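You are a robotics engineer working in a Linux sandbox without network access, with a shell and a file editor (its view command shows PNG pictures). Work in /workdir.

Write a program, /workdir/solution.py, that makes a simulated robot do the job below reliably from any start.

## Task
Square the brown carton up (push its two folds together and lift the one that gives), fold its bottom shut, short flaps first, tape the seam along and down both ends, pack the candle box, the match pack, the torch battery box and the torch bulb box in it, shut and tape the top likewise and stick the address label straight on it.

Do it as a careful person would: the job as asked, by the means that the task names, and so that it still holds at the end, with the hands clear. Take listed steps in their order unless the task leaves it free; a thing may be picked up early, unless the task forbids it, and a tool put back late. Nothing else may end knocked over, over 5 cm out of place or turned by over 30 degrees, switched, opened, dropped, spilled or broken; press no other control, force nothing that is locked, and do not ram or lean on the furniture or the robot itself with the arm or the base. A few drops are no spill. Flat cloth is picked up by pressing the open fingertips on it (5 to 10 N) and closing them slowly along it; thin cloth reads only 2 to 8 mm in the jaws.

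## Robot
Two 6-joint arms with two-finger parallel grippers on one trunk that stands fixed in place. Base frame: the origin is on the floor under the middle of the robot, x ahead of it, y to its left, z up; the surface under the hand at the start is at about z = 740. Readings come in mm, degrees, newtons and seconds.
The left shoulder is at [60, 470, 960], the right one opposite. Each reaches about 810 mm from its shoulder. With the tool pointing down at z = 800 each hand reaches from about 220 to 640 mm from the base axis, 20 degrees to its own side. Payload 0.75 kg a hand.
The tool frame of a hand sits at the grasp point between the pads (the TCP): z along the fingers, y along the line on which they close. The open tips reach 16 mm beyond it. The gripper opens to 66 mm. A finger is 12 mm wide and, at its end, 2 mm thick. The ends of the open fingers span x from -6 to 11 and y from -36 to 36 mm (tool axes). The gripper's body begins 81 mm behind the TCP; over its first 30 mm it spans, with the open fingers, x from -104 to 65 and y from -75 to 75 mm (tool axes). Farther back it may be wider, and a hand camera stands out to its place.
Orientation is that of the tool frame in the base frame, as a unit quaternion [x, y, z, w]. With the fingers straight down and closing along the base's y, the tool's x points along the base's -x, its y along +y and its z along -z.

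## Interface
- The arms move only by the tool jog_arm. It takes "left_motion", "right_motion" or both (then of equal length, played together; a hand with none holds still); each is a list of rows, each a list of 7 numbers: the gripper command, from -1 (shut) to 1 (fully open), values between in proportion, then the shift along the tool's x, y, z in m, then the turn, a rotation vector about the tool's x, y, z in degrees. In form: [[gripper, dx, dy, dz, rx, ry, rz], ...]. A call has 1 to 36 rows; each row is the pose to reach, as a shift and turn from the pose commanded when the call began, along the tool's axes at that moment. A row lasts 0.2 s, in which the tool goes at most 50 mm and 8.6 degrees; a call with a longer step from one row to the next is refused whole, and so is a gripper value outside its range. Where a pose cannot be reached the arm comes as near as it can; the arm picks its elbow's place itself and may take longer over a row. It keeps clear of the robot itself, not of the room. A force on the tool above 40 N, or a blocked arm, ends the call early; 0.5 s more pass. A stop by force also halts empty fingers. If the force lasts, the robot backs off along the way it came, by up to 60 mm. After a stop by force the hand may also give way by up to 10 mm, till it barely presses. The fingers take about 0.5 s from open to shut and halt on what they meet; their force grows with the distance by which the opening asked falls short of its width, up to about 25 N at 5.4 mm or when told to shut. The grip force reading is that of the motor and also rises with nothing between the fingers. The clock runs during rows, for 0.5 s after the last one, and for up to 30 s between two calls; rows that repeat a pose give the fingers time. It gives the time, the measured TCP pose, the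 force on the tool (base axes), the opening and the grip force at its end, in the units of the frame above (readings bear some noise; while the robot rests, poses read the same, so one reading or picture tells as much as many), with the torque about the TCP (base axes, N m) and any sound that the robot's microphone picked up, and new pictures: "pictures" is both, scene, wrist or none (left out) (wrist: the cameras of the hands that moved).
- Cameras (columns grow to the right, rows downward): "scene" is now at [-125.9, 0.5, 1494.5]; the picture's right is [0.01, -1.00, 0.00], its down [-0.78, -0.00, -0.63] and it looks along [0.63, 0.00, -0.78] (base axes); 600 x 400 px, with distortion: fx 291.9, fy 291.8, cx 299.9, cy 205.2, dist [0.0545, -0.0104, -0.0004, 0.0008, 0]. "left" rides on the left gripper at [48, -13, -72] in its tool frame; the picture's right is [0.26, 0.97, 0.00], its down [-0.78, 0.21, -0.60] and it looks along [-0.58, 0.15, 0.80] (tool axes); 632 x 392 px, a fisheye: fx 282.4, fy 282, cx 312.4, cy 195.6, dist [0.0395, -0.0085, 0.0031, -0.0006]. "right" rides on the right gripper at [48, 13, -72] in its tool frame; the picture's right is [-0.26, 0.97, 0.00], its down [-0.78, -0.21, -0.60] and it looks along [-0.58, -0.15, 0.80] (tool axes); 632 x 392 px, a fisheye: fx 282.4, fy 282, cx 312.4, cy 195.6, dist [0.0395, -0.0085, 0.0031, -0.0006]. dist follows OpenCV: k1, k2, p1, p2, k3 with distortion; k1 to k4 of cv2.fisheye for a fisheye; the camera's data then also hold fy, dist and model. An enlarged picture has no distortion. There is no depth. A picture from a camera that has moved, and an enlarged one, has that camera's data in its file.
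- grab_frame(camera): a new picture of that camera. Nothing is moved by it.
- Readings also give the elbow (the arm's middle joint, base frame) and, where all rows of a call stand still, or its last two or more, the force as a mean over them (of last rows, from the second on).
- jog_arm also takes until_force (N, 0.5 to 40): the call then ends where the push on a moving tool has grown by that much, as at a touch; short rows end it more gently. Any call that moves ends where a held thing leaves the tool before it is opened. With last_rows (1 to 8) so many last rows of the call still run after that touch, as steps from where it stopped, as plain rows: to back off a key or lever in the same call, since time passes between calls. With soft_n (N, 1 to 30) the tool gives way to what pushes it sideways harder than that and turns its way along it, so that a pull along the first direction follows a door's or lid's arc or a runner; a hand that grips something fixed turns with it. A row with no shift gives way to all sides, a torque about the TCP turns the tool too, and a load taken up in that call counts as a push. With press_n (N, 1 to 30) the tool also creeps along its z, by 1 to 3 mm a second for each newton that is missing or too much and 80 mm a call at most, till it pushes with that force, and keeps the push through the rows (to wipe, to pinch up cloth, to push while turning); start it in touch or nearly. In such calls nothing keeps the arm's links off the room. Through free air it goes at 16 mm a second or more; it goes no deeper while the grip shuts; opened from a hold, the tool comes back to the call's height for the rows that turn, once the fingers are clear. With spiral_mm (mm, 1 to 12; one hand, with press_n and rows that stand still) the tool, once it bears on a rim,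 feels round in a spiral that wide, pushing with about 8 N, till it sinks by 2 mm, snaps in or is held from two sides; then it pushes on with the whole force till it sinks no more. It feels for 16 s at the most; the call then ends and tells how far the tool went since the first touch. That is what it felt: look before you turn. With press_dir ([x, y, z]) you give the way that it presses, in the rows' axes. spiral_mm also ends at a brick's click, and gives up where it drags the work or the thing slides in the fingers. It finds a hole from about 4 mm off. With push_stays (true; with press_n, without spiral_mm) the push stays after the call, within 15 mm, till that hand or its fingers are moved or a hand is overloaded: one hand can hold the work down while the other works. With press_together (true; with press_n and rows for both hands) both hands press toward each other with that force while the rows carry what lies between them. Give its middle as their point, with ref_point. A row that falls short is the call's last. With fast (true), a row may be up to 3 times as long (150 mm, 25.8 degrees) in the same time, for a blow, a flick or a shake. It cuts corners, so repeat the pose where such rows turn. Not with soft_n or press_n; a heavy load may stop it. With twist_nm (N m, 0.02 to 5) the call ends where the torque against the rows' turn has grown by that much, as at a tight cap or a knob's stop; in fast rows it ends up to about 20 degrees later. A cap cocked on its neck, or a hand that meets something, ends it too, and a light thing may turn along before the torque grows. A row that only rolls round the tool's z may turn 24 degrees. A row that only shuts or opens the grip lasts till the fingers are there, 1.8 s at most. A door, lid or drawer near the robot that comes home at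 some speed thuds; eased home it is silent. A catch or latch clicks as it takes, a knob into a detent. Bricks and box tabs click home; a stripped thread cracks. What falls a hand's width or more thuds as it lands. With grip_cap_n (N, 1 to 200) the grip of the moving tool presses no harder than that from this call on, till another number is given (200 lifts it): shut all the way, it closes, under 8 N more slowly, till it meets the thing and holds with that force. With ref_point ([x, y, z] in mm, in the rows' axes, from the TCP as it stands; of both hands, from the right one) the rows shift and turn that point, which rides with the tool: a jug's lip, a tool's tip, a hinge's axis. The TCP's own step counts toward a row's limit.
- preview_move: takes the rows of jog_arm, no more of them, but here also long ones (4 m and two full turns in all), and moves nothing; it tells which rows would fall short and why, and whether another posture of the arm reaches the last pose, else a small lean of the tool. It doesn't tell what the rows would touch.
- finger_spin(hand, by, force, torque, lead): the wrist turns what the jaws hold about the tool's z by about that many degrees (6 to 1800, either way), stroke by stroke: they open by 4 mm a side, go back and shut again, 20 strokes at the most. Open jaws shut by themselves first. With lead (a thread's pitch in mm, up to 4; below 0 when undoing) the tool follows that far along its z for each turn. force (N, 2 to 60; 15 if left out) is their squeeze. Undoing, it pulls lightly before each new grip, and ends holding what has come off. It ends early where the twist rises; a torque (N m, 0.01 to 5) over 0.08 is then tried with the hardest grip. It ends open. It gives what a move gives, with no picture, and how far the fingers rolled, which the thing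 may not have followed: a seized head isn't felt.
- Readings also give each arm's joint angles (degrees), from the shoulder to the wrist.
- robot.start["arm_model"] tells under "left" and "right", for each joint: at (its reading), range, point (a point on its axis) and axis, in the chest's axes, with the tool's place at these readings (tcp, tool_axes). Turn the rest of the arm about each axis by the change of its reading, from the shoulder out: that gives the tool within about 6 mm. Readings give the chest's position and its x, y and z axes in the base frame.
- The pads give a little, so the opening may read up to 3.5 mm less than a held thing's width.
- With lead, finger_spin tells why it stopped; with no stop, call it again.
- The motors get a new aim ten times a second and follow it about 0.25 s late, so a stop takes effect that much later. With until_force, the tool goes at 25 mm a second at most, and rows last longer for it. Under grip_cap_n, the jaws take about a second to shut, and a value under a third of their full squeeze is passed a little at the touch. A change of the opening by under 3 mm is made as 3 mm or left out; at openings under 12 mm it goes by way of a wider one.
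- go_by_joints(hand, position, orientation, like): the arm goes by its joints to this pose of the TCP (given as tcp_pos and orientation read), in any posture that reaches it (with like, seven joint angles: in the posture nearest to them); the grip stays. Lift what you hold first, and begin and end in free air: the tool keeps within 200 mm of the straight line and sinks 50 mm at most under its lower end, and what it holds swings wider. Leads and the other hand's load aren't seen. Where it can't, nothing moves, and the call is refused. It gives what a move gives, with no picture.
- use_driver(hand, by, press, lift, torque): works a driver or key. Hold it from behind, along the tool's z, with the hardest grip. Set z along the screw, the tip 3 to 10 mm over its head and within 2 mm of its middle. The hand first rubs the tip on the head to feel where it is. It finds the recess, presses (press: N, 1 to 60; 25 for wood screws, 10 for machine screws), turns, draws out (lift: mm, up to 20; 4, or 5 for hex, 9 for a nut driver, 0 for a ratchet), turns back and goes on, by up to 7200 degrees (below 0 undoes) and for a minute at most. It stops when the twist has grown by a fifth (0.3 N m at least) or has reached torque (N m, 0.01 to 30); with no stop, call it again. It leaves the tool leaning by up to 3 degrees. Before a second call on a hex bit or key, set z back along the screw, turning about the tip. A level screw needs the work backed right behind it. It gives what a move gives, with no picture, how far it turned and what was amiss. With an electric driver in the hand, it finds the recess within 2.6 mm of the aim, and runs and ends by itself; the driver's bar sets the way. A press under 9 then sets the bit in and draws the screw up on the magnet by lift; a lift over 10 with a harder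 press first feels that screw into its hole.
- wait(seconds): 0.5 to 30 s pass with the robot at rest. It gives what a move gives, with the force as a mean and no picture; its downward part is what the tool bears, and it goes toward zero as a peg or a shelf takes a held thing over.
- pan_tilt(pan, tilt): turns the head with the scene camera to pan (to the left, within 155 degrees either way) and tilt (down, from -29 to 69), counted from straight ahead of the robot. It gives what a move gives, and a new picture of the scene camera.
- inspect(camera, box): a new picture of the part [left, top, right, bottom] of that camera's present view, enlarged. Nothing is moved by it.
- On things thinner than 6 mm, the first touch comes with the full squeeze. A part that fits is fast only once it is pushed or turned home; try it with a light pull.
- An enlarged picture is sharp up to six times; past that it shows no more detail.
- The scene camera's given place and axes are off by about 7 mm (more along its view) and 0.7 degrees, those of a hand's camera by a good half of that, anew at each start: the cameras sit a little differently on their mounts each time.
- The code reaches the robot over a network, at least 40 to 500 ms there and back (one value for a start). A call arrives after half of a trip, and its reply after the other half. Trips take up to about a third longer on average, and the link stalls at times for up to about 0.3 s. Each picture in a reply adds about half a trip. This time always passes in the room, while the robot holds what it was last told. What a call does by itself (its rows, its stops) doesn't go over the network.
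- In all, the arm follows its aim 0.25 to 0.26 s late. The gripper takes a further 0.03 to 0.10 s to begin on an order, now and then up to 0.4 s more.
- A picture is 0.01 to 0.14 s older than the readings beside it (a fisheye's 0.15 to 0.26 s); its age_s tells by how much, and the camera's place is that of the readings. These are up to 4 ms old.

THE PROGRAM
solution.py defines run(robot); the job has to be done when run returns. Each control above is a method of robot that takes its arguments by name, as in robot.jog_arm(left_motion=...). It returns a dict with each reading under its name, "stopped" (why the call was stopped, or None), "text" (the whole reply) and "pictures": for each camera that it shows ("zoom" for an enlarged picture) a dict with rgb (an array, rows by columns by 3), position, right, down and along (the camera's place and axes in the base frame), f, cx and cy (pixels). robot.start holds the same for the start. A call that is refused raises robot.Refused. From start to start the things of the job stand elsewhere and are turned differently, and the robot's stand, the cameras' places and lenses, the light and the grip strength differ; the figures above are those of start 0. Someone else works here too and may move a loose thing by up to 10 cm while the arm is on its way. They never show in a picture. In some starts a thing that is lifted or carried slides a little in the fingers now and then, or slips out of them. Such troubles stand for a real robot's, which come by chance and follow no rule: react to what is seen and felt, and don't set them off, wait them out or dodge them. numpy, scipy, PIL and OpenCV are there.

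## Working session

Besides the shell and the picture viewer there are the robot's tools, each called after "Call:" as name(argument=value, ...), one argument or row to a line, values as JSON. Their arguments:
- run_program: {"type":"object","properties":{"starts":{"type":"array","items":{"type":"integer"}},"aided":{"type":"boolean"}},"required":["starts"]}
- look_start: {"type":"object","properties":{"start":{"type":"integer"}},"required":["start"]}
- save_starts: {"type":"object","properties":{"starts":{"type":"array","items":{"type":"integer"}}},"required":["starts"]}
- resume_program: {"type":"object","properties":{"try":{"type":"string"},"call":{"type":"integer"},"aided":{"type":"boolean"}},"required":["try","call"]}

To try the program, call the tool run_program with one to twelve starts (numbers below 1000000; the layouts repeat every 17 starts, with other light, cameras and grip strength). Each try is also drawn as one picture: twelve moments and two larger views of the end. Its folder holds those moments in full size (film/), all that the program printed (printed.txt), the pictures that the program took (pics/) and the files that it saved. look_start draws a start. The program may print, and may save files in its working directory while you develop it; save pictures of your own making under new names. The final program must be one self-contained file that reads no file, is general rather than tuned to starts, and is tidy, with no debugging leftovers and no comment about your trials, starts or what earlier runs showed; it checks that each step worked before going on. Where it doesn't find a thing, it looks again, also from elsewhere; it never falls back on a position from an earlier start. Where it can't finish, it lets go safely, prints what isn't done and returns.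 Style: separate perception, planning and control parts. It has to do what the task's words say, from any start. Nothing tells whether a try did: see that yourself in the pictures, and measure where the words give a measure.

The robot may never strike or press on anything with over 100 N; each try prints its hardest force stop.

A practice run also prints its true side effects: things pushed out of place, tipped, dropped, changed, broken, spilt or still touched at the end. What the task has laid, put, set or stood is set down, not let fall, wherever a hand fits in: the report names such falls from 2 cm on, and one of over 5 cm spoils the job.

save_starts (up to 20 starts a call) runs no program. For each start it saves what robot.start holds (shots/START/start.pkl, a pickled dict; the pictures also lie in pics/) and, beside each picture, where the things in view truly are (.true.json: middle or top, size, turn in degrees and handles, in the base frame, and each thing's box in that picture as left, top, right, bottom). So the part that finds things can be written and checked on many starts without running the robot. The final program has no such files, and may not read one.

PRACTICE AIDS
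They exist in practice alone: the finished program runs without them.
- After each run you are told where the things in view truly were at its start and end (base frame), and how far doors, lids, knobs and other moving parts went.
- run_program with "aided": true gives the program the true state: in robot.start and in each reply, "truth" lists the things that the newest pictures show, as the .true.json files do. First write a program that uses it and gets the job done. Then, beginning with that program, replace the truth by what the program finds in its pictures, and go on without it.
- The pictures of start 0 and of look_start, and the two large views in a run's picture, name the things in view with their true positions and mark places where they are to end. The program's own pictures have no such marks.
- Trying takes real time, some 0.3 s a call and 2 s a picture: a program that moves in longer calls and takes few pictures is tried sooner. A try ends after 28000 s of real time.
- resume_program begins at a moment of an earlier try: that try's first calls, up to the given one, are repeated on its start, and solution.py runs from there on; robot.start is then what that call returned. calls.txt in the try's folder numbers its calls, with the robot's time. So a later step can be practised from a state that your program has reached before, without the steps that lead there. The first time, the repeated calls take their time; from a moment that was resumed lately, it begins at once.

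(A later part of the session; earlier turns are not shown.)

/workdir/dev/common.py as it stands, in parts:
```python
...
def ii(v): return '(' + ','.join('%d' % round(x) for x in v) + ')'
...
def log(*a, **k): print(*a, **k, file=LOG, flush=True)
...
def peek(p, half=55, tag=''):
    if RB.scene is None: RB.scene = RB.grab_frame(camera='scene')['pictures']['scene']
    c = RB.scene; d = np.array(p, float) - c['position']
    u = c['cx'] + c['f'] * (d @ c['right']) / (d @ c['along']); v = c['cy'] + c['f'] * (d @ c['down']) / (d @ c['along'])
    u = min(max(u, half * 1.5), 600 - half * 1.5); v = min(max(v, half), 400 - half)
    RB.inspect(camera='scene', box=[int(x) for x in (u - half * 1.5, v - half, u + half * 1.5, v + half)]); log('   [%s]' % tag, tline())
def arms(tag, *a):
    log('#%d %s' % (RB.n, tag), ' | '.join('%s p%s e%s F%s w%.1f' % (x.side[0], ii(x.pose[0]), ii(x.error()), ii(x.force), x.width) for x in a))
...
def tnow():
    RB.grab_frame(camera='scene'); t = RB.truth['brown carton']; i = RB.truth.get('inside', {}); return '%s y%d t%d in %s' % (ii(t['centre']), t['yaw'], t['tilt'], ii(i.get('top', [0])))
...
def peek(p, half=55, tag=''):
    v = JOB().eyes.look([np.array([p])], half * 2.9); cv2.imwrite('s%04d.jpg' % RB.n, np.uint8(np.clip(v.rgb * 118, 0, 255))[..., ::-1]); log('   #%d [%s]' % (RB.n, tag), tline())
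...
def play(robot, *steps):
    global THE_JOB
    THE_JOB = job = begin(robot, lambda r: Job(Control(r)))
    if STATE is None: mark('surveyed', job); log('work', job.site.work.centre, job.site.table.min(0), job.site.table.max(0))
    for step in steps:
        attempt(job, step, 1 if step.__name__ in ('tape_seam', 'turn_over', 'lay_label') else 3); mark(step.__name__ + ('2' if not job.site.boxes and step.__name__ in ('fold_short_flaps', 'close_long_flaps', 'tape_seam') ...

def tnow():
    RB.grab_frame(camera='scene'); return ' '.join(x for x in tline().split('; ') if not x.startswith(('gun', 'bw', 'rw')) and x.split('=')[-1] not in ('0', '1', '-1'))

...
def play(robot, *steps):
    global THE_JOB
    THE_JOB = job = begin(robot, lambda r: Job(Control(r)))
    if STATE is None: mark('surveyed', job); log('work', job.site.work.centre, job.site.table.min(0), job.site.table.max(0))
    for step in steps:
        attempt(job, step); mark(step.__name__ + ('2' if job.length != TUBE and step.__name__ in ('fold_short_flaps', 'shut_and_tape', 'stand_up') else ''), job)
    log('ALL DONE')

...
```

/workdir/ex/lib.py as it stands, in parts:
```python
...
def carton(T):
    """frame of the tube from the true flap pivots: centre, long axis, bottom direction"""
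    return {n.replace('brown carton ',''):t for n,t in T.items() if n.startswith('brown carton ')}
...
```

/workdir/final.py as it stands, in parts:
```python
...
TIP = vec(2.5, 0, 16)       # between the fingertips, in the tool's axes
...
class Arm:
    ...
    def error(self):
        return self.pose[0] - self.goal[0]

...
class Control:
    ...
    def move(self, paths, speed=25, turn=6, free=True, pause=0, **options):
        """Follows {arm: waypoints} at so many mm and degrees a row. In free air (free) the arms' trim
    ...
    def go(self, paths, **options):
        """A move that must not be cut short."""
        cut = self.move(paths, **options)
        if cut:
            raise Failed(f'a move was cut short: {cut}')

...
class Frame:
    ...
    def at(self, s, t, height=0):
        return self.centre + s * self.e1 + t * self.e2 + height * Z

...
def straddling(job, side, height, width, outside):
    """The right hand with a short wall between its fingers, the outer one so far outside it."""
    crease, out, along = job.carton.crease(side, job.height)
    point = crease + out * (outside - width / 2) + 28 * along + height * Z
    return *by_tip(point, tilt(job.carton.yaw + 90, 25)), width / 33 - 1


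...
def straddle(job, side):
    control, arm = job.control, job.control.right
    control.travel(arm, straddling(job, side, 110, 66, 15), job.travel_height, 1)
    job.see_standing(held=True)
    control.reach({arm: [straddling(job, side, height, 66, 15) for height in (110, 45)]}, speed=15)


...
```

```bash
cd /workdir && for d in runs/10[568]_start*; do echo -n "${d##*/}: "; grep -E "^(torch|candle|match)" $d/log.txt | sed -E 's/torch |box |pack //g; s/(\.[0-9])[0-9]*//g' | tr '\n' ' '; awk '/== pack/{f=1} f&&/== fold_short_flaps2/{g=1} g&&/see carton/{print; exit}' $d/log.txt | grep -oE "[lr]tf=[0-9]+" | tr '\n' ' '; awk '/== fold_short_flaps /{g=1} g&&/see carton/{print; exit}' $d/log.txt | grep -oE "[lr]bf=[0-9]+" | tr '\n' ' '; echo; done; grep -B3 -A3 "^#661" runs/108_start58/log.txt | cut -c1-250
```

```text
105_start17: bulb (-32,33,24) 179 9 candle (22,-14,24) -1 6 match (1,-37,56) 178 6 battery (-7,36,57) 179 1 ltf=87 rtf=86 lbf=91 rbf=91 
105_start18: lbf=92 rbf=92 
105_start19: 
105_start22: 
105_start23: lbf=93 rbf=94 
105_start24: bulb (-30,34,23) -1 8 candle (22,-17,24) -1 5 match (7,-34,56) 179 5 battery (-5,38,57) -1 2 ltf=86 rtf=94 lbf=91 rbf=92 
105_start25: candle (26,-12,24) 179 5 bulb (-28,45,24) -1 0 match (11,-27,56) -3 6 battery (0,47,57) 180 2 ltf=86 rtf=92 lbf=93 rbf=93 
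105_start26: bulb (-31,36,24) 177 9 candle (23,-18,24) -1 5 match (8,-40,56) 179 5 battery (-3,36,57) 179 2 ltf=86 rtf=92 lbf=92 rbf=91 
105_start27: bulb (-26,37,24) 179 9 candle (26,-13,24) 0 5 match (10,-34,56) 179 5 battery (-1,38,57) 178 1 ltf=87 rtf=92 lbf=91 rbf=90 
105_start29: bulb (-28,32,23) -1 8 candle (25,-21,24) 179 5 match (9,-40,56) 178 5 battery (-3,37,57) 179 1 ltf=91 rtf=92 lbf=92 rbf=93 
105_start30: lbf=93 rbf=93 
105_start31: 
106_start18: 
106_start19: 
108_start44: bulb (-25,37,24) 178 8 candle (25,-15,24) -0 5 match (9,-35,56) 178 5 battery (0,38,57) -1 1 ltf=87 rtf=90 lbf=93 rbf=93 
108_start45: 
108_start46: bulb (-27,36,23) -0 8 candle (27,-19,24) 179 6 match (10,-38,56) 180 6 battery (-3,34,57) 178 2 ltf=86 rtf=92 lbf=93 rbf=92 
108_start47: 
108_start50: bulb (-30,36,23) 179 9 candle (21,-14,24) 180 5 match (7,-36,56) 0 5 battery (-7,38,57) -0 1 ltf=88 rtf=94 lbf=92 rbf=92 
108_start52: lbf=93 rbf=94 
108_start53: bulb (-25,40,23) -0 8 candle (29,-14,24) -0 6 match (11,-28,56) 180 4 battery (0,44,57) -0 2 ltf=87 rtf=92 lbf=92 rbf=89 
108_start58: bulb (-32,40,26) 182 99 candle (22,-15,24) -0 5 match (9,-32,59) 180 1 battery (-4,43,60) 0 4 ltf=80 rtf=94 lbf=92 rbf=92 
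108_start59: candle (28,-9,24) 179 6 bulb (-29,45,24) -0 0 match (11,-26,56) -3 6 battery (0,44,57) 180 2 ltf=82 rtf=90 lbf=93 rbf=93 
   #651 see carton (360,-188,-49,-2,70,88,-40,-41,0) q0.94 0.01 | bbf=90; btf=-38; bw=92; carton (420,-130,793) y-49 t90; fbf=90; ftf=-37; ltf=63; rbf=89; rtf=155; rw=87
   #655 see carton (360,-188,-49,-2,70,88,-40,-41,0) q1.00 0.01 | bbf=90; btf=-38; bw=92; carton (420,-131,792) y-49 t90; fbf=90; ftf=-37; lbf=89; ltf=63; lw=87; rtf=94
#658 crease r p(320,-103,826) e(1,0,0) F(1,2,6) w66.0
#661 crease r p(309,-92,824) e(2,-3,-1) F(-4,-8,4) w21.2
== fold_short_flaps2 @663
  settle left (3,4,9,-5,-3,0)
   #667 see carton (362,-192,-49,-2,88,88,-40,-41,0) q0.95 0.01 | btf=-38; carton (421,-135,792) y-49 t90; fbf=90; ftf=-37; lbf=89; ltf=80; lw=87; rtf=94; rw=87
```

```bash
cd /workdir && for d in runs/105_start{17,24,25,29} runs/108_start{59,50}; do echo "${d##*/}: "; grep -E -A1 "crease r.*w2" $d/log.txt | grep -v "^--" | sed -E 's/see carton \([^|]*\|//; s/gun[^;]*;?//; s/ [bf][bt]?[fw]=[-0-9]*;//g' | cut -c1-110 | paste - - | cut -c1-190; done
```

```text
105_start17: 
#237 crease r p(454,-254,906) e(0,0,0) F(3,2,1) w21.1	   #238 [] carton (290,-263,872) y-41 t90; lbf=1; lw=86; rbf=151; rw=86
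#275 crease r p(288,-118,904) e(0,0,1) F(-2,-6,1) w20.6	   #276 [] carton (294,-264,872) y-42 t90; lbf=153; lw=87; rbf=91
#657 crease r p(448,-250,830) e(0,0,0) F(-4,-1,3) w21.0	   #658 [] carton (410,-133,792) y-45 t90; ltf=1; lw=90; rbf=89; rtf=148; rw=90
#694 crease r p(297,-99,825) e(2,-2,0) F(2,-1,-10) w21.8	   #695 [] carton (411,-135,793) y-46 t90; lbf=89; ltf=152; lw=90; rtf=86
105_start24: 
#196 crease r p(456,-256,901) e(-3,2,-3) F(-6,-1,2) w21.3	   #197 [] carton (297,-254,871) y-44 t90; lbf=1; lw=85; rbf=154; rw=85
#231 crease r p(295,-127,902) e(0,0,0) F(1,1,0) w21.3	   #232 [] carton (306,-274,871) y-41 t90; lbf=153; lw=87; rbf=92
#647 crease r p(449,-243,821) e(-2,2,-4) F(-5,-1,3) w21.3	   #648 [] carton (410,-122,792) y-44 t90; ltf=1; lw=87; rbf=89; rtf=154; rw=87
#679 crease r p(304,-93,826) e(3,-2,1) F(4,3,-9) w21.3	   #680 [] carton (420,-130,792) y-46 t90; lbf=89; ltf=151; lw=87; rtf=94
105_start25: 
#257 crease r p(296,-135,900) e(0,0,0) F(0,1,-1) w20.2	   #258 [] carton (321,-279,872) y-38 t90; lbf=155; lw=87; rbf=93
#645 crease r p(447,-257,823) e(-2,2,-2) F(-7,-2,4) w21.4	   #646 [] carton (417,-139,792) y-44 t90; ltf=1; lw=90; rbf=89; rtf=152; rw=90
#680 crease r p(299,-109,827) e(3,0,1) F(1,-1,-10) w21.4	   #681 [] carton (425,-143,792) y-46 t90; lbf=89; ltf=150; lw=90; rtf=92
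105_start29: 
#253 crease r p(453,-253,901) e(0,1,0) F(0,0,2) w22.6	   #254 [] carton (292,-266,871) y-40 t90; lbf=1; lw=85; rbf=154; rtf=0; rw=85
#288 crease r p(285,-125,902) e(0,0,0) F(0,1,0) w21.1	   #289 [] carton (302,-277,871) y-37 t90; lbf=153; lw=87; rbf=93
#676 crease r p(441,-250,823) e(-3,1,-3) F(-5,-2,5) w21.5	   #677 [] carton (403,-134,792) y-45 t90; ltf=1; lw=87; rbf=89; rtf=152; rw=87
#710 crease r p(299,-98,826) e(0,0,0) F(1,1,0) w21.1	   #711 [] carton (413,-142,792) y-47 t90; lbf=89; ltf=151; lw=87; rtf=92
108_start59: 
#244 crease r p(303,-131,903) e(0,0,0) F(1,2,1) w20.5	== fold_short_flaps @246
#651 crease r p(444,-256,825) e(-1,2,0) F(0,1,-9) w21.3	   #652  carton (417,-135,792) y-45 t90; ltf=1; lw=89; rbf=89; rtf=151; rw=89
#682 crease r p(302,-105,824) e(4,-2,-2) F(-2,-7,3) w21.4	== fold_short_flaps2 @684
108_start50: 
#193 crease r p(453,-256,903) e(0,0,0) F(-1,0,1) w20.4	   #194  carton (288,-266,871) y-40 t90; lbf=1; lw=85; rbf=153; rw=85
#230 crease r p(286,-122,904) e(0,0,0) F(0,1,0) w21.0	== fold_short_flaps @232
#675 crease r p(441,-254,822) e(0,0,0) F(1,0,0) w20.4	   #676  carton (403,-137,792) y-46 t90; ltf=1; lw=88; rbf=89; rtf=154; rw=88
#710 crease r p(292,-100,825) e(0,0,0) F(1,1,-2) w20.1	== fold_short_flaps2 @712
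```

```bash
cd /workdir && cat b.sh; ls dev | tr '\n' ' '; cat dev/common.py 2>/dev/null | cut -c1-200 | head -120; grep -n "==" runs/108_start59/log.txt
```

```text
#!/bin/bash
# b.sh NAME [CALL0 | RUN TAG]
cd /workdir; cat src/*.py dev/common.py > solution.py
if [ -n "$3" ]; then python3 - "$2" "$3" >> solution.py <<'P'
import sys,glob,base64,pickle
f=glob.glob('runs/%s*/state_%s.pkl'%(sys.argv[1],sys.argv[2]))[0]; d=open(f,'rb').read()
print('STATE=%r'%base64.b64encode(d)); print(f.split('/')[1],pickle.loads(d)[0],file=sys.stderr)
P
else echo "STATE=None; CALL0=${2:-0}" >> solution.py; fi
cat dev/$1.py >> solution.py; python3 -m py_compile solution.py
a1.py a2.py a3.py c1.py common.py d1.py e1.py m.py 
# ---- development aids
import pickle, base64
np.set_printoptions(precision=1, suppress=True, linewidth=200)
def ii(v): return '(' + ','.join('%d' % round(x) for x in v) + ')'
class Counted:
    def __init__(s, robot, n): s.r = robot; s.n = n; s.start = robot.start; s.Refused = robot.Refused; s.truth = {}; s.scene = None; s.note(robot.start); s.truth0 = s.truth
    def note(s, r):
        s.reply = r
        if r.get('truth'): s.truth = {t['name'].replace('brown carton ', ''): t for t in r['truth']}
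    def __getattr__(s, name):
        def f(**k):
            r = getattr(s.r, name)(**k); s.note(r)
            s.n += 1
            if r.get('stopped') or 'short by' in r['text']: log('  !#%d' % s.n, str(r.get('stopped'))[:110], [l[:140] for l in r['text'].split('\n') if 'short by' in l])
            if r.get('sound'): log('  SOUND #%d' % s.n, r['sound'])
            if 'pan_tilt' == name: s.scene = r['pictures']['scene']
            return r
        return f
LOG = open('log.txt', 'w')
def log(*a, **k): print(*a, **k, file=LOG, flush=True)
def begin(robot, make):
    global RB
    if STATE is None:
        RB = Counted(robot, CALL0); return make(RB)
    n, job = pickle.loads(base64.b64decode(STATE)); RB = Counted(robot, n)
    Job.taped = Job.labelled = Control.restoring = False; Job.gun_aside = np.zeros(3); Job.length = TUBE
    return restore(job)
def restore(d):
    if isinstance(d, tuple) and len(d) == 3 and d[0] == 'OBJ':
        if d[2] is None: return MADE[d[1][1]]
        o = object.__new__(globals()[d[1][0]]); MADE[d[1][1]] = o; o.__dict__.update({k: restore(v) for k, v in d[2].items()}); return o
    if isinstance(d, str) and d == 'ROBOT': return RB
    if isinstance(d, dict): return {k: restore(v) for k, v in d.items()}
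    if isinstance(d, list): return [restore(v) for v in d]
    return d
MADE = {}
def flat(o, seen):
    if isinstance(o, Counted): return 'ROBOT'
    if type(o).__name__ in globals() and hasattr(o, '__dict__') and not callable(o):
        key = (type(o).__name__, id(o))
        if key in seen: return ('OBJ', key, None)
        seen.add(key); return ('OBJ', key, {k: flat(v, seen) for k, v in o.__dict__.items()})
    if isinstance(o, dict): return {k: flat(v, seen) for k, v in o.items()}
    if isinstance(o, list): return [flat(v, seen) for v in o]
    return o
def mark(tag, job):
    pickle.dump((RB.n, flat(job, set())), open('state_%s.pkl' % tag, 'wb')); log('== %s @%d' % (tag, RB.n))
def tline():
    o = []
    for n, t in sorted(RB.truth.items()):
        if 'moves' in t:
            if t['now'] != 0: o.append('%s=%d' % (''.join(x[0] for x in n.split()), t['now']))
        elif n == 'brown carton' or 'gun' in n: o.append('%s %s y%d t%s' % (n.split()[-1], ii(t['centre']), t.get('yaw'), t.get('tilt')))
    return '; '.join(o)
def peek(p, half=55, tag=''):
    if RB.scene is None: RB.scene = RB.grab_frame(camera='scene')['pictures']['scene']
    c = RB.scene; d = np.array(p, float) - c['position']
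    u = c['cx'] + c['f'] * (d @ c['right']) / (d @ c['along']); v = c['cy'] + c['f'] * (d @ c['down']) / (d @ c['along'])
    u = min(max(u, half * 1.5), 600 - half * 1.5); v = min(max(v, half), 400 - half)
    RB.inspect(camera='scene', box=[int(x) for x in (u - half * 1.5, v - half, u + half * 1.5, v + half)]); log('   [%s]' % tag, tline())
def arms(tag, *a):
    log('#%d %s' % (RB.n, tag), ' | '.join('%s p%s e%s F%s w%.1f' % (x.side[0], ii(x.pose[0]), ii(x.error()), ii(x.force), x.width) for x in a))
def guarded(f):
    def run(robot):
        try: f(robot)
        except Exception:
            if 'THE_JOB' in globals() and THE_JOB.carton: peek(THE_JOB.carton.at(0, 0, 90), 75, 'end')
            import traceback, sys; e = sys.exc_info(); log('FAIL', repr(e[1])[:200], '<', ' < '.join('%s:%d' % (f.name, f.lineno) for f in traceback.extract_tb(e[2])[::-1][:5]))
    return run
def side_look(c, target, at, az):
    d = unit(target - at); lean = 90 + np.degrees(np.arcsin(d[2])) - 17
    R = tilt(azimuth(d) + az, lean); return at - R @ vec(48, -13, -72), R
def wpeek(side, p, half=50):
    a = getattr(CTL, side); R = a.pose[1]; sg = 1 if side == 'left' else -1
    o = a.pose[0] + R @ vec(48, -13 * sg, -72); r = R @ vec(.26 * sg, .97, 0); dn = R @ vec(-.78, .21 * sg, -.6); al = R @ vec(-.58, .15 * sg, .8)
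    d = unit(p - o); th = np.arccos(d @ al); k = 282 * th / np.sin(th); u = 312 + k * (d @ r); v = 196 + k * (d @ dn)
    u = min(max(u, half * 1.5), 632 - half * 1.5); v = min(max(v, half), 392 - half)
    RB.inspect(camera=side, box=[int(x) for x in (u - half * 1.5, v - half, u + half * 1.5, v + half)])
def tcarton():
    t = RB.truth['brown carton']; return t
def tframe():
    RB.grab_frame(camera='scene'); t = RB.truth['brown carton']; i = RB.truth.get('inside')
    return Frame(vec(*t['centre']) + 82 * heading(t['yaw'] + 90), t['yaw'])
def tnow():
    RB.grab_frame(camera='scene'); t = RB.truth['brown carton']; i = RB.truth.get('inside', {}); return '%s y%d t%d in %s' % (ii(t['centre']), t['yaw'], t['tilt'], ii(i.get('top', [0])))
SEEN = [0]
def seen(view, model, values, outline, stray):
    im = np.uint8(np.clip(view.rgb * 118, 0, 255)); w, n = view.outline(model.shape(values))
    if len(n):
        for p in w @ view.project(np.vstack(model.shape(values))): cv2.circle(im, tuple(np.int32(p * 16)), 16, (255, 0, 255), -1, shift=4)
    cv2.imwrite('s%04d.jpg' % RB.n, im[..., ::-1])
    t = RB.truth.get({'tape gun': 'red tape gun', 'carton': 'brown carton'}.get(model.name, model.name))
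    log('   #%d see %s %s q%.2f %.2f' % (RB.n, model.name, ii(values), outline, stray), '|', tline() if model.name == 'carton' else t and '%s %s t%s' % (ii(t['centre']), t['yaw'], t['tilt']))
def peek(p, half=55, tag=''):
    v = JOB().eyes.look([np.array([p])], half * 2.9); cv2.imwrite('s%04d.jpg' % RB.n, np.uint8(np.clip(v.rgb * 118, 0, 255))[..., ::-1]); log('   #%d [%s]' % (RB.n, tag), tline())
def JOB(): return THE_JOB
def play(robot, *steps):
    global THE_JOB
    THE_JOB = job = begin(robot, lambda r: Job(Control(r)))
    if STATE is None: mark('surveyed', job); log('work', job.site.work.centre, job.site.table.min(0), job.site.table.max(0))
    for step in steps:
        attempt(job, step, 1 if step.__name__ in ('tape_seam', 'turn_over', 'lay_label') else 3); mark(step.__name__ + ('2' if not job.site.boxes and step.__name__ in ('fold_short_flaps', 'close_long_

def tnow():
    RB.grab_frame(camera='scene'); return ' '.join(x for x in tline().split('; ') if not x.startswith(('gun', 'bw', 'rw')) and x.split('=')[-1] not in ('0', '1', '-1'))

def resync(job):
    for a in (job.control.left, job.control.right): job.control.settle(a); a.trim *= 0

def leaflet(job):
    peek(job.label.at(0, 0, 60), 30); peek(vec(660,-230,830),60); peek(vec(660,-330,790),30)

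def tlabel(job):
    t = RB.truth.get('address label'); log('   label', t and (ii(job.carton.local(vec(*t['centre']))), round(wrap(t['yaw'] - job.carton.yaw + 90, 180), 1), t['tilt'], t.get('foot_top_z')), RB.truth.ge

def oops():
    import traceback, sys; e = sys.exc_info(); log('OOPS #%d' % RB.n, str(e[1]).replace('the force on the tool passed its limit', 'force')[:110], '<', ' < '.join('%s:%d' % (f.name, f.lineno) for f in 
    if THE_JOB.carton: peek(THE_JOB.carton.at(0, 0, 90), 75, 'oops')

9:== surveyed @57
20:== clear_work_place @99
56:== square_up @167
61:== stand_up @176
64:== lock_tube @184
91:== fold_short_flaps @246
127:== close_long_flaps @319
175:== shut_and_tape @418
186:== lay_over @449
191:== stand_up2 @459
203:== flare @487
219:== tumble @518
249:== pack @630
273:== fold_short_flaps2 @684
307:== close_long_flaps2 @756
358:== shut_and_tape2 @864
373:== stick_label @897
382:== smooth_label @945
386:== check_label @947
```

```bash
cd /workdir && cat > dev/f1.py <<'E'
@contextmanager
def creasing(job, side):
    control, arm = job.control, job.control.right
    def show(tag): arms(tag, arm); log('      ', tnow())
    arm.push = -4 * Z, TIP
    control.go({arm: [straddling(job, side, 0, 66, 17), straddling(job, side, -12, 66, 15), straddling(job, side, -30, 66, 6)]},
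               speed=6, free=False); show('down')
    for width in (40, 27, 21):
        control.move({arm: [straddling(job, side, -30, width, 2)]}, speed=8, free=False, pause=1); show('w%d' % width)
    peek(job.carton.at(0, 0, job.height), 60)
    job.flaps[side] = 88
    try:
        yield
    finally:
        arm.push = None
        control.move({arm: [straddling(job, side, -30, 60, 6)]}, free=False, pause=2); show('open')
        control.move({arm: [straddling(job, side, 110, 66, 8)]}, speed=15, free=False); show('up')
@guarded
def run(robot): play(robot, fold_short_flaps)
E
./b.sh f1 108_start59 pack
```

```text
108_start59 630
```

Call:
resume_program(
  try="108_start59",
  call=630,
  aided=true,
)

```text
start 59: the program ran to its end; ended at 1303 s after 72 calls; force stops 0; side effects: none; picture: runs/109_start59/film.png
truly, at the start (base frame, mm): brown carton middle [386.0, -202.0, 742.0], turned -76.0 degrees; candle box middle [552.0, -28.0, 758.0], turned 83.0 degrees; brown carton inside top [343.0, -213.0, 823.0], turned -76.0 degrees; match pack middle [333.0, -20.0, 755.0], turned -117.0 degrees; torch battery box middle [332.0, 80.0, 755.0], turned 147.0 degrees; torch bulb box middle [379.0, 205.0, 757.0], turned -61.0 degrees; address label middle [518.0, 92.0, 815.0], turned -68.0 degrees; label feeder middle [542.0, 102.0, 777.0], turned -68.0 degrees; brown carton left wall middle [377.0, -168.0, 748.0], turned to 2.0 degrees (shut 90.0, open 0.0); brown carton left top flap middle [462.0, -146.0, 748.0], turned to 0.0 degrees (shut 90.0, open 0.0); brown carton left bottom flap middle [292.0, -189.0, 748.0], turned to 0.0 degrees (shut 90.0, open 0.0); brown carton front bottom flap middle [297.0, -224.0, 742.0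], turned to 0.0 degrees (shut 90.0, open 0.0); brown carton back bottom flap middle [336.0, -379.0, 751.0], turned to 0.0 degrees (shut 90.0, open 0.0); brown carton front top flap middle [474.0, -179.0, 742.0], turned to 0.0 degrees (shut 90.0, open 0.0); brown carton back wall middle [425.0, -357.0, 751.0], turned to 178.0 degrees (shut 90.0, open 0.0); brown carton back top flap middle [513.0, -334.0, 751.0], turned to 0.0 degrees (shut 90.0, open 0.0)
truly, at the end (base frame, mm): brown carton middle [424.0, -140.0, 792.0], turned -45.0 degrees; candle box middle [374.0, -225.0, 764.0], turned 134.0 degrees; brown carton inside top [366.0, -197.0, 748.0], turned -45.0 degrees; match pack middle [349.0, -224.0, 795.0], turned -49.0 degrees; torch battery box middle [392.0, -168.0, 797.0], turned 135.0 degrees; torch bulb box middle [371.0, -146.0, 764.0], turned -44.0 degrees; address label middle [518.0, 92.0, 815.0], turned -68.0 degrees; brown carton left top flap middle [313.0, -143.0, 840.0], turned to 88.6 degrees (shut 90.0, open 0.0); brown carton front top flap middle [442.0, -122.0, 875.0], turned to -38.5 degrees (shut 90.0, open 0.0); brown carton left wall middle [284.0, -115.0, 792.0], turned to 89.2 degrees (shut 90.0, open 0.0); brown carton back top flap middle [291.0, -274.0, 875.0], turned to -38.9 degrees (shut 90.0, open 0.0); brown carton right top flap middle [419.0, -252.0, 839.0], turned to 90.6 degrees (shut 90.0, open 0.0); brown carton left bottom flap middle [313.0, -143.0, 745.0], turned to 89.7 degrees (shut 90.0, open 0.0); brown carton back wall middle [309.0, -256.0, 792.0], turned to 90.8 degrees (shut 90.0, open 0.0); brown carton front bottom flap middle [395.0, -168.0, 742.0], turned to 90.0 degrees (shut 90.0, open 0.0); brown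 carton back bottom flap middle [338.0, -228.0, 742.0], turned to 90.0 degrees (shut 90.0, open 0.0)
truly, parts that move: brown carton left wall turns from 90 (shut) to 0 (open) degrees: 2 at the start, 2 to 135 on the way, 89.2 at the end; brown carton left top flap turns from 90 (shut) to 0 (open) degrees: 0 at the start, 0 to 152.6 on the way, 88.6 at the end; brown carton left bottom flap turns from 90 (shut) to 0 (open) degrees: 0 at the start, 0 to 153.1 on the way, 89.7 at the end; brown carton front bottom flap turns from 90 (shut) to 0 (open) degrees: 0 at the start, -5.4 to 90.5 on the way, 90 at the end; brown carton back bottom flap turns from 90 (shut) to 0 (open) degrees: 0 at the start, -8 to 90.5 on the way, 90 at the end; brown carton front top flap turns from 90 (shut) to 0 (open) degrees: 0 at the start, -78 to 3.9 on the way, -38.5 at the end; brown carton back wall turns from 90 (shut) to 0 (open) degrees: 178 at the start, 45 to 178 on the way, 90.8 at the end; brown carton back top flap turns from 90 (shut) to 0 (open) degrees: 0 at the start, -78.2 to 5.2 on the way, -38.9 at the end
```

```bash
cd /workdir && grep -A1 -E "^#[0-9]+ (down|w[0-9]+|open|up)" runs/109_start59/log.txt | grep -v "^--" | sed -E 's/ ?[bf][bt]?[fw]=[-0-9]*//g' | paste - - | cut -c1-190; sed -n 250,275p runs/108_start59/log.txt | grep -E "crease|see" | cut -c1-150;  grep -E "see" runs/109_start59/log.txt | cut -c1-150
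```

```text
#647 down r p(433,-244,824) e(-1,0,-2) F(2,0,6) w65.7	       carton (419,-137,792) y-45 t90 lw=89 r rtf=120
#649 w40 r p(437,-248,823) e(-3,2,-3) F(-6,-2,4) w45.6	       carton (417,-136,792) y-45 t90 lw=89 r rtf=133
#652 w27 r p(441,-253,823) e(0,0,0) F(0,0,2) w26.7	       carton (415,-135,792) y-45 t90 lw=89 r rtf=146
#654 w21 r p(446,-254,825) e(0,2,0) F(3,3,-8) w21.2	       carton (417,-135,792) y-45 t90 lw=89 r rtf=151
#682 open r p(447,-244,834) e(6,2,8) F(6,2,-4) w60.5	       carton (423,-138,792) y-45 t90 ltf=64 r rtf=117
#684 up r p(443,-243,972) e(3,2,6) F(2,1,-6) w66.0	       carton (423,-138,792) y-45 t90 ltf=64 r rtf=90
#690 down r p(312,-116,826) e(0,0,0) F(0,2,6) w65.9	       carton (423,-138,792) y-45 t90 l ltf=119 lw=89 rtf=90
#692 w40 r p(307,-111,825) e(2,-1,-1) F(-2,-5,3) w41.3	       carton (425,-140,792) y-46 t90 l ltf=134 lw=89 rtf=90
#695 w27 r p(303,-107,824) e(0,0,0) F(0,0,0) w26.7	       carton (426,-141,792) y-46 t90 l ltf=146 lw=89 rtf=90
#697 w21 r p(300,-105,824) e(1,-2,-2) F(5,5,-5) w21.4	       carton (424,-140,792) y-45 t90 l ltf=152 lw=89 rtf=90
#699 open r p(311,-112,828) e(1,2,2) F(5,8,-3) w59.5	       carton (424,-140,792) y-45 t90 l ltf=122 lw=89 rtf=90
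#701 up r p(311,-114,967) e(1,0,1) F(1,0,-6) w65.5	       carton (424,-140,792) y-45 t90 l ltf=88 lw=89 rtf=90
   #634 see carton (355,-195,-44,0,-4,-2,-40,-40,0) q1.00 0.01 | btf=-39; bw=90; carton (419,-135,792) y-45 t90; ftf=-38; lbf=90; lw=89; rbf=90; rtf=0
   #646 see carton (353,-196,-46,0,-4,80,-40,-41,0) q1.00 0.01 | btf=-39; bw=90; carton (419,-138,792) y-46 t90; fbf=90; ftf=-38; ltf=1; lw=89; rbf=89
#647 crease r p(432,-246,824) e(-1,-1,-1) F(2,0,7) w65.7
#651 crease r p(444,-256,825) e(-1,2,0) F(0,1,-9) w21.3
   #652 see carton (352,-195,-45,0,-4,88,-40,-41,0) q1.00 0.01 | bbf=90; bw=90; carton (417,-135,792) y-45 t90; fbf=90; ftf=-38; ltf=1; lw=89; rbf=89;
   #673 see carton (357,-197,-46,0,70,88,-40,-40,0) q1.00 0.01 | bbf=90; btf=-38; bw=90; carton (422,-139,792) y-46 t90; fbf=90; ftf=-38; ltf=66; rbf=
   #677 see carton (357,-197,-46,0,70,88,-40,-41,0) q1.00 0.01 | bbf=90; btf=-38; bw=90; carton (422,-139,792) y-46 t90; fbf=90; ftf=-38; lbf=89; ltf=
#679 crease r p(311,-116,826) e(0,0,0) F(0,2,6) w66.0
#682 crease r p(302,-105,824) e(4,-2,-2) F(-2,-7,3) w21.4
   #688 see carton (359,-201,-47,0,88,88,-40,-41,0) q1.00 0.01 | btf=-38; carton (425,-143,792) y-47 t90; fbf=90; ftf=-38; lbf=89; ltf=82; lw=89; rtf=
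   #634 see carton (355,-195,-44,0,-4,-2,-40,-40,0) q1.00 0.01 | btf=-39; bw=90; carton (419,-135,792) y-45 t90; ftf=-38; lbf=90; lw=89; rbf=90; rtf=0
   #646 see carton (353,-196,-45,0,-4,80,-40,-41,0) q1.00 0.01 | btf=-39; bw=90; carton (419,-137,792) y-45 t90; fbf=90; ftf=-38; ltf=1; lw=89; rbf=89
   #656 see carton (353,-195,-45,0,-4,88,-40,-41,0) q0.99 0.01 | bbf=90; bw=90; carton (417,-135,792) y-45 t90; fbf=90; ftf=-38; ltf=1; lw=89; rbf=89;
   #681 see carton (358,-196,-45,0,70,88,-40,-41,0) q1.00 0.01 | bbf=90; btf=-38; bw=90; carton (423,-137,793) y-45 t90; fbf=90; ftf=-38; ltf=64; rbf=
   #687 see carton (358,-196,-45,0,70,88,-40,-41,0) q1.00 0.01 | bbf=90; btf=-38; bw=90; carton (423,-138,792) y-45 t90; fbf=90; ftf=-38; lbf=89; ltf=
```

```bash
cd /workdir && cat > dev/f1.py <<'E'
def again(job):
    control, arm, side = job.control, job.control.right, 'left'
    def show(tag): log(tag, ii(arm.error()), ii(arm.force), arm.width, [x for x in tnow().split() if x.startswith('ltf')])
    for speed, hold in (4, 0), (15, 0), (4, 0), (15, 0), (35, 0), (4, 0), (35, 0), (4, 10), (15, 0), (2, 0):
        straddle(job, side)
        arm.push = -4 * Z, TIP
        control.go({arm: [straddling(job, side, 0, 66, 17), straddling(job, side, -12, 66, 15), straddling(job, side, -30, 66, 6)]}, speed=6, free=False)
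        for width in (40, 27, 21):
            control.move({arm: [straddling(job, side, -30, width, 2)]}, speed=8, free=False, pause=1 + hold * (width == 21))
        show('shut')
        arm.push = None
        control.move({arm: [straddling(job, side, -30, 60, 6)]}, free=False, pause=2)
        control.move({arm: [straddling(job, side, 15 if speed < 10 else 110, 66, 8)]}, speed=speed, free=False); show('up %d %d' % (speed, hold))
        control.move({arm: [straddling(job, side, 110, 66, 8)]}, speed=15, free=False)
@guarded
def run(robot): play(robot, fold_short_flaps, again)
E
./b.sh f1 108_start59 pack
```

```text
108_start59 630
```

Call:
resume_program(
  try="108_start59",
  call=630,
  aided=true,
)

```text
start 59: the program ran to its end; ended at 1485 s after 188 calls; force stops 0; side effects: none; picture: runs/110_start59/film.png
truly, at the start (base frame, mm): brown carton middle [386.0, -202.0, 742.0], turned -76.0 degrees; candle box middle [552.0, -28.0, 758.0], turned 83.0 degrees; brown carton inside top [343.0, -213.0, 823.0], turned -76.0 degrees; match pack middle [333.0, -20.0, 755.0], turned -117.0 degrees; torch battery box middle [332.0, 80.0, 755.0], turned 147.0 degrees; torch bulb box middle [379.0, 205.0, 757.0], turned -61.0 degrees; address label middle [518.0, 92.0, 815.0], turned -68.0 degrees; label feeder middle [542.0, 102.0, 777.0], turned -68.0 degrees; brown carton left wall middle [377.0, -168.0, 748.0], turned to 2.0 degrees (shut 90.0, open 0.0); brown carton left top flap middle [462.0, -146.0, 748.0], turned to 0.0 degrees (shut 90.0, open 0.0); brown carton left bottom flap middle [292.0, -189.0, 748.0], turned to 0.0 degrees (shut 90.0, open 0.0); brown carton front bottom flap middle [297.0, -224.0, 742.0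], turned to 0.0 degrees (shut 90.0, open 0.0); brown carton back bottom flap middle [336.0, -379.0, 751.0], turned to 0.0 degrees (shut 90.0, open 0.0); brown carton front top flap middle [474.0, -179.0, 742.0], turned to 0.0 degrees (shut 90.0, open 0.0); brown carton back wall middle [425.0, -357.0, 751.0], turned to 178.0 degrees (shut 90.0, open 0.0); brown carton back top flap middle [513.0, -334.0, 751.0], turned to 0.0 degrees (shut 90.0, open 0.0)
truly, at the end (base frame, mm): brown carton middle [442.0, -168.0, 792.0], turned -47.0 degrees; candle box middle [389.0, -251.0, 764.0], turned 133.0 degrees; match pack middle [363.0, -250.0, 795.0], turned -52.0 degrees; torch battery box middle [412.0, -199.0, 796.0], turned 134.0 degrees; address label middle [518.0, 92.0, 815.0], turned -68.0 degrees; brown carton left top flap middle [332.0, -168.0, 836.0], turned to 93.9 degrees (shut 90.0, open 0.0); brown carton front top flap middle [461.0, -151.0, 875.0], turned to -38.5 degrees (shut 90.0, open 0.0); brown carton left wall middle [303.0, -139.0, 792.0], turned to 89.2 degrees (shut 90.0, open 0.0); brown carton back top flap middle [305.0, -298.0, 875.0], turned to -38.8 degrees (shut 90.0, open 0.0); brown carton right top flap middle [435.0, -281.0, 838.0], turned to 91.8 degrees (shut 90.0, open 0.0); brown carton left bottom flap middle [332.0, -169.0, 745.0], turned to 89.7 degrees (shut 90.0, open 0.0); brown carton back wall middle [324.0, -281.0, 792.0], turned to 90.8 degrees (shut 90.0, open 0.0); brown carton front bottom flap middle [413.0, -196.0, 742.0], turned to 90.0 degrees (shut 90.0, open 0.0); brown carton back bottom flap middle [354.0, -253.0, 742.0], turned to 90.0 degrees (shut 90.0, open 0.0); brown carton right wall middle [463.0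, -310.0, 792.0], turned to 89.2 degrees (shut 90.0, open 0.0); brown carton right bottom flap middle [435.0, -281.0, 745.0], turned to 89.7 degrees (shut 90.0, open 0.0)
truly, parts that move: brown carton left wall turns from 90 (shut) to 0 (open) degrees: 2 at the start, 2 to 89.2 on the way, 89.2 at the end; brown carton left top flap turns from 90 (shut) to 0 (open) degrees: 0 at the start, 0 to 154.7 on the way, 93.9 at the end; brown carton left bottom flap turns from 90 (shut) to 0 (open) degrees: 0 at the start, 0 to 90 on the way, 89.7 at the end; brown carton front bottom flap turns from 90 (shut) to 0 (open) degrees: 0 at the start, 0 to 90.3 on the way, 90 at the end; brown carton back bottom flap turns from 90 (shut) to 0 (open) degrees: 0 at the start, 0 to 90.3 on the way, 90 at the end; brown carton front top flap turns from 90 (shut) to 0 (open) degrees: 0 at the start, -38.7 to 0 on the way, -38.5 at the end; brown carton back wall turns from 90 (shut) to 0 (open) degrees: 178 at the start, 90.8 to 178 on the way, 90.8 at the end; brown carton back top flap turns from 90 (shut) to 0 (open) degrees: 0 at the start, -39.1 to 0 on the way, -38.8 at the end
```

```bash
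cd /workdir && grep -E "^(shut|up|OOPS|FAIL)" runs/110_start59/log.txt | paste - -; awk '/== fold_short_flaps2/{f=1} f&&/see/{print;exit}' runs/110_start59/log.txt
```

```text
shut (0,0,0) (1,0,0) 20.8 ['ltf=153']	up 4 0 (1,1,1) (1,1,-5) 65.8 ['ltf=91']
shut (0,0,0) (1,1,0) 20.7 ['ltf=153']	up 15 0 (2,-1,-1) (1,1,-5) 65.7 ['ltf=92']
shut (0,0,0) (0,0,0) 21.1 ['ltf=153']	up 4 0 (1,1,0) (1,1,-7) 66.0 ['ltf=93']
shut (0,0,0) (1,1,-1) 20.9 ['ltf=153']	up 15 0 (2,0,0) (1,1,-5) 65.9 ['ltf=93']
shut (3,-4,-4) (-2,-8,3) 20.5 ['ltf=154']	up 35 0 (3,1,-3) (0,1,-5) 65.7 ['ltf=93']
shut (0,0,0) (0,-2,0) 20.7 ['ltf=153']	up 4 0 (0,0,2) (1,0,-6) 65.7 ['ltf=93']
shut (1,-3,-3) (-2,-6,0) 21.3 ['ltf=153']	up 35 0 (0,1,0) (0,2,-5) 66.0 ['ltf=93']
shut (0,0,0) (-1,-1,0) 20.5 ['ltf=154']	up 4 10 (1,0,1) (1,1,-7) 65.7 ['ltf=93']
shut (1,-3,-3) (-3,-6,3) 20.5 ['ltf=154']	up 15 0 (-1,-1,1) (2,1,-6) 65.7 ['ltf=93']
shut (0,-3,-1) (-3,-8,2) 21.3 ['ltf=152']	up 2 0 (1,1,2) (0,0,-7) 66.0 ['ltf=93']
   #692 see carton (357,-199,-45,0,88,88,-40,-41,0) q1.00 0.01 | bbf=90; btf=-39; bw=90; carton (422,-140,792) y-45 t90; fbf=90; ftf=-38; lbf=89; ltf=87; lw=89; rtf=92
```

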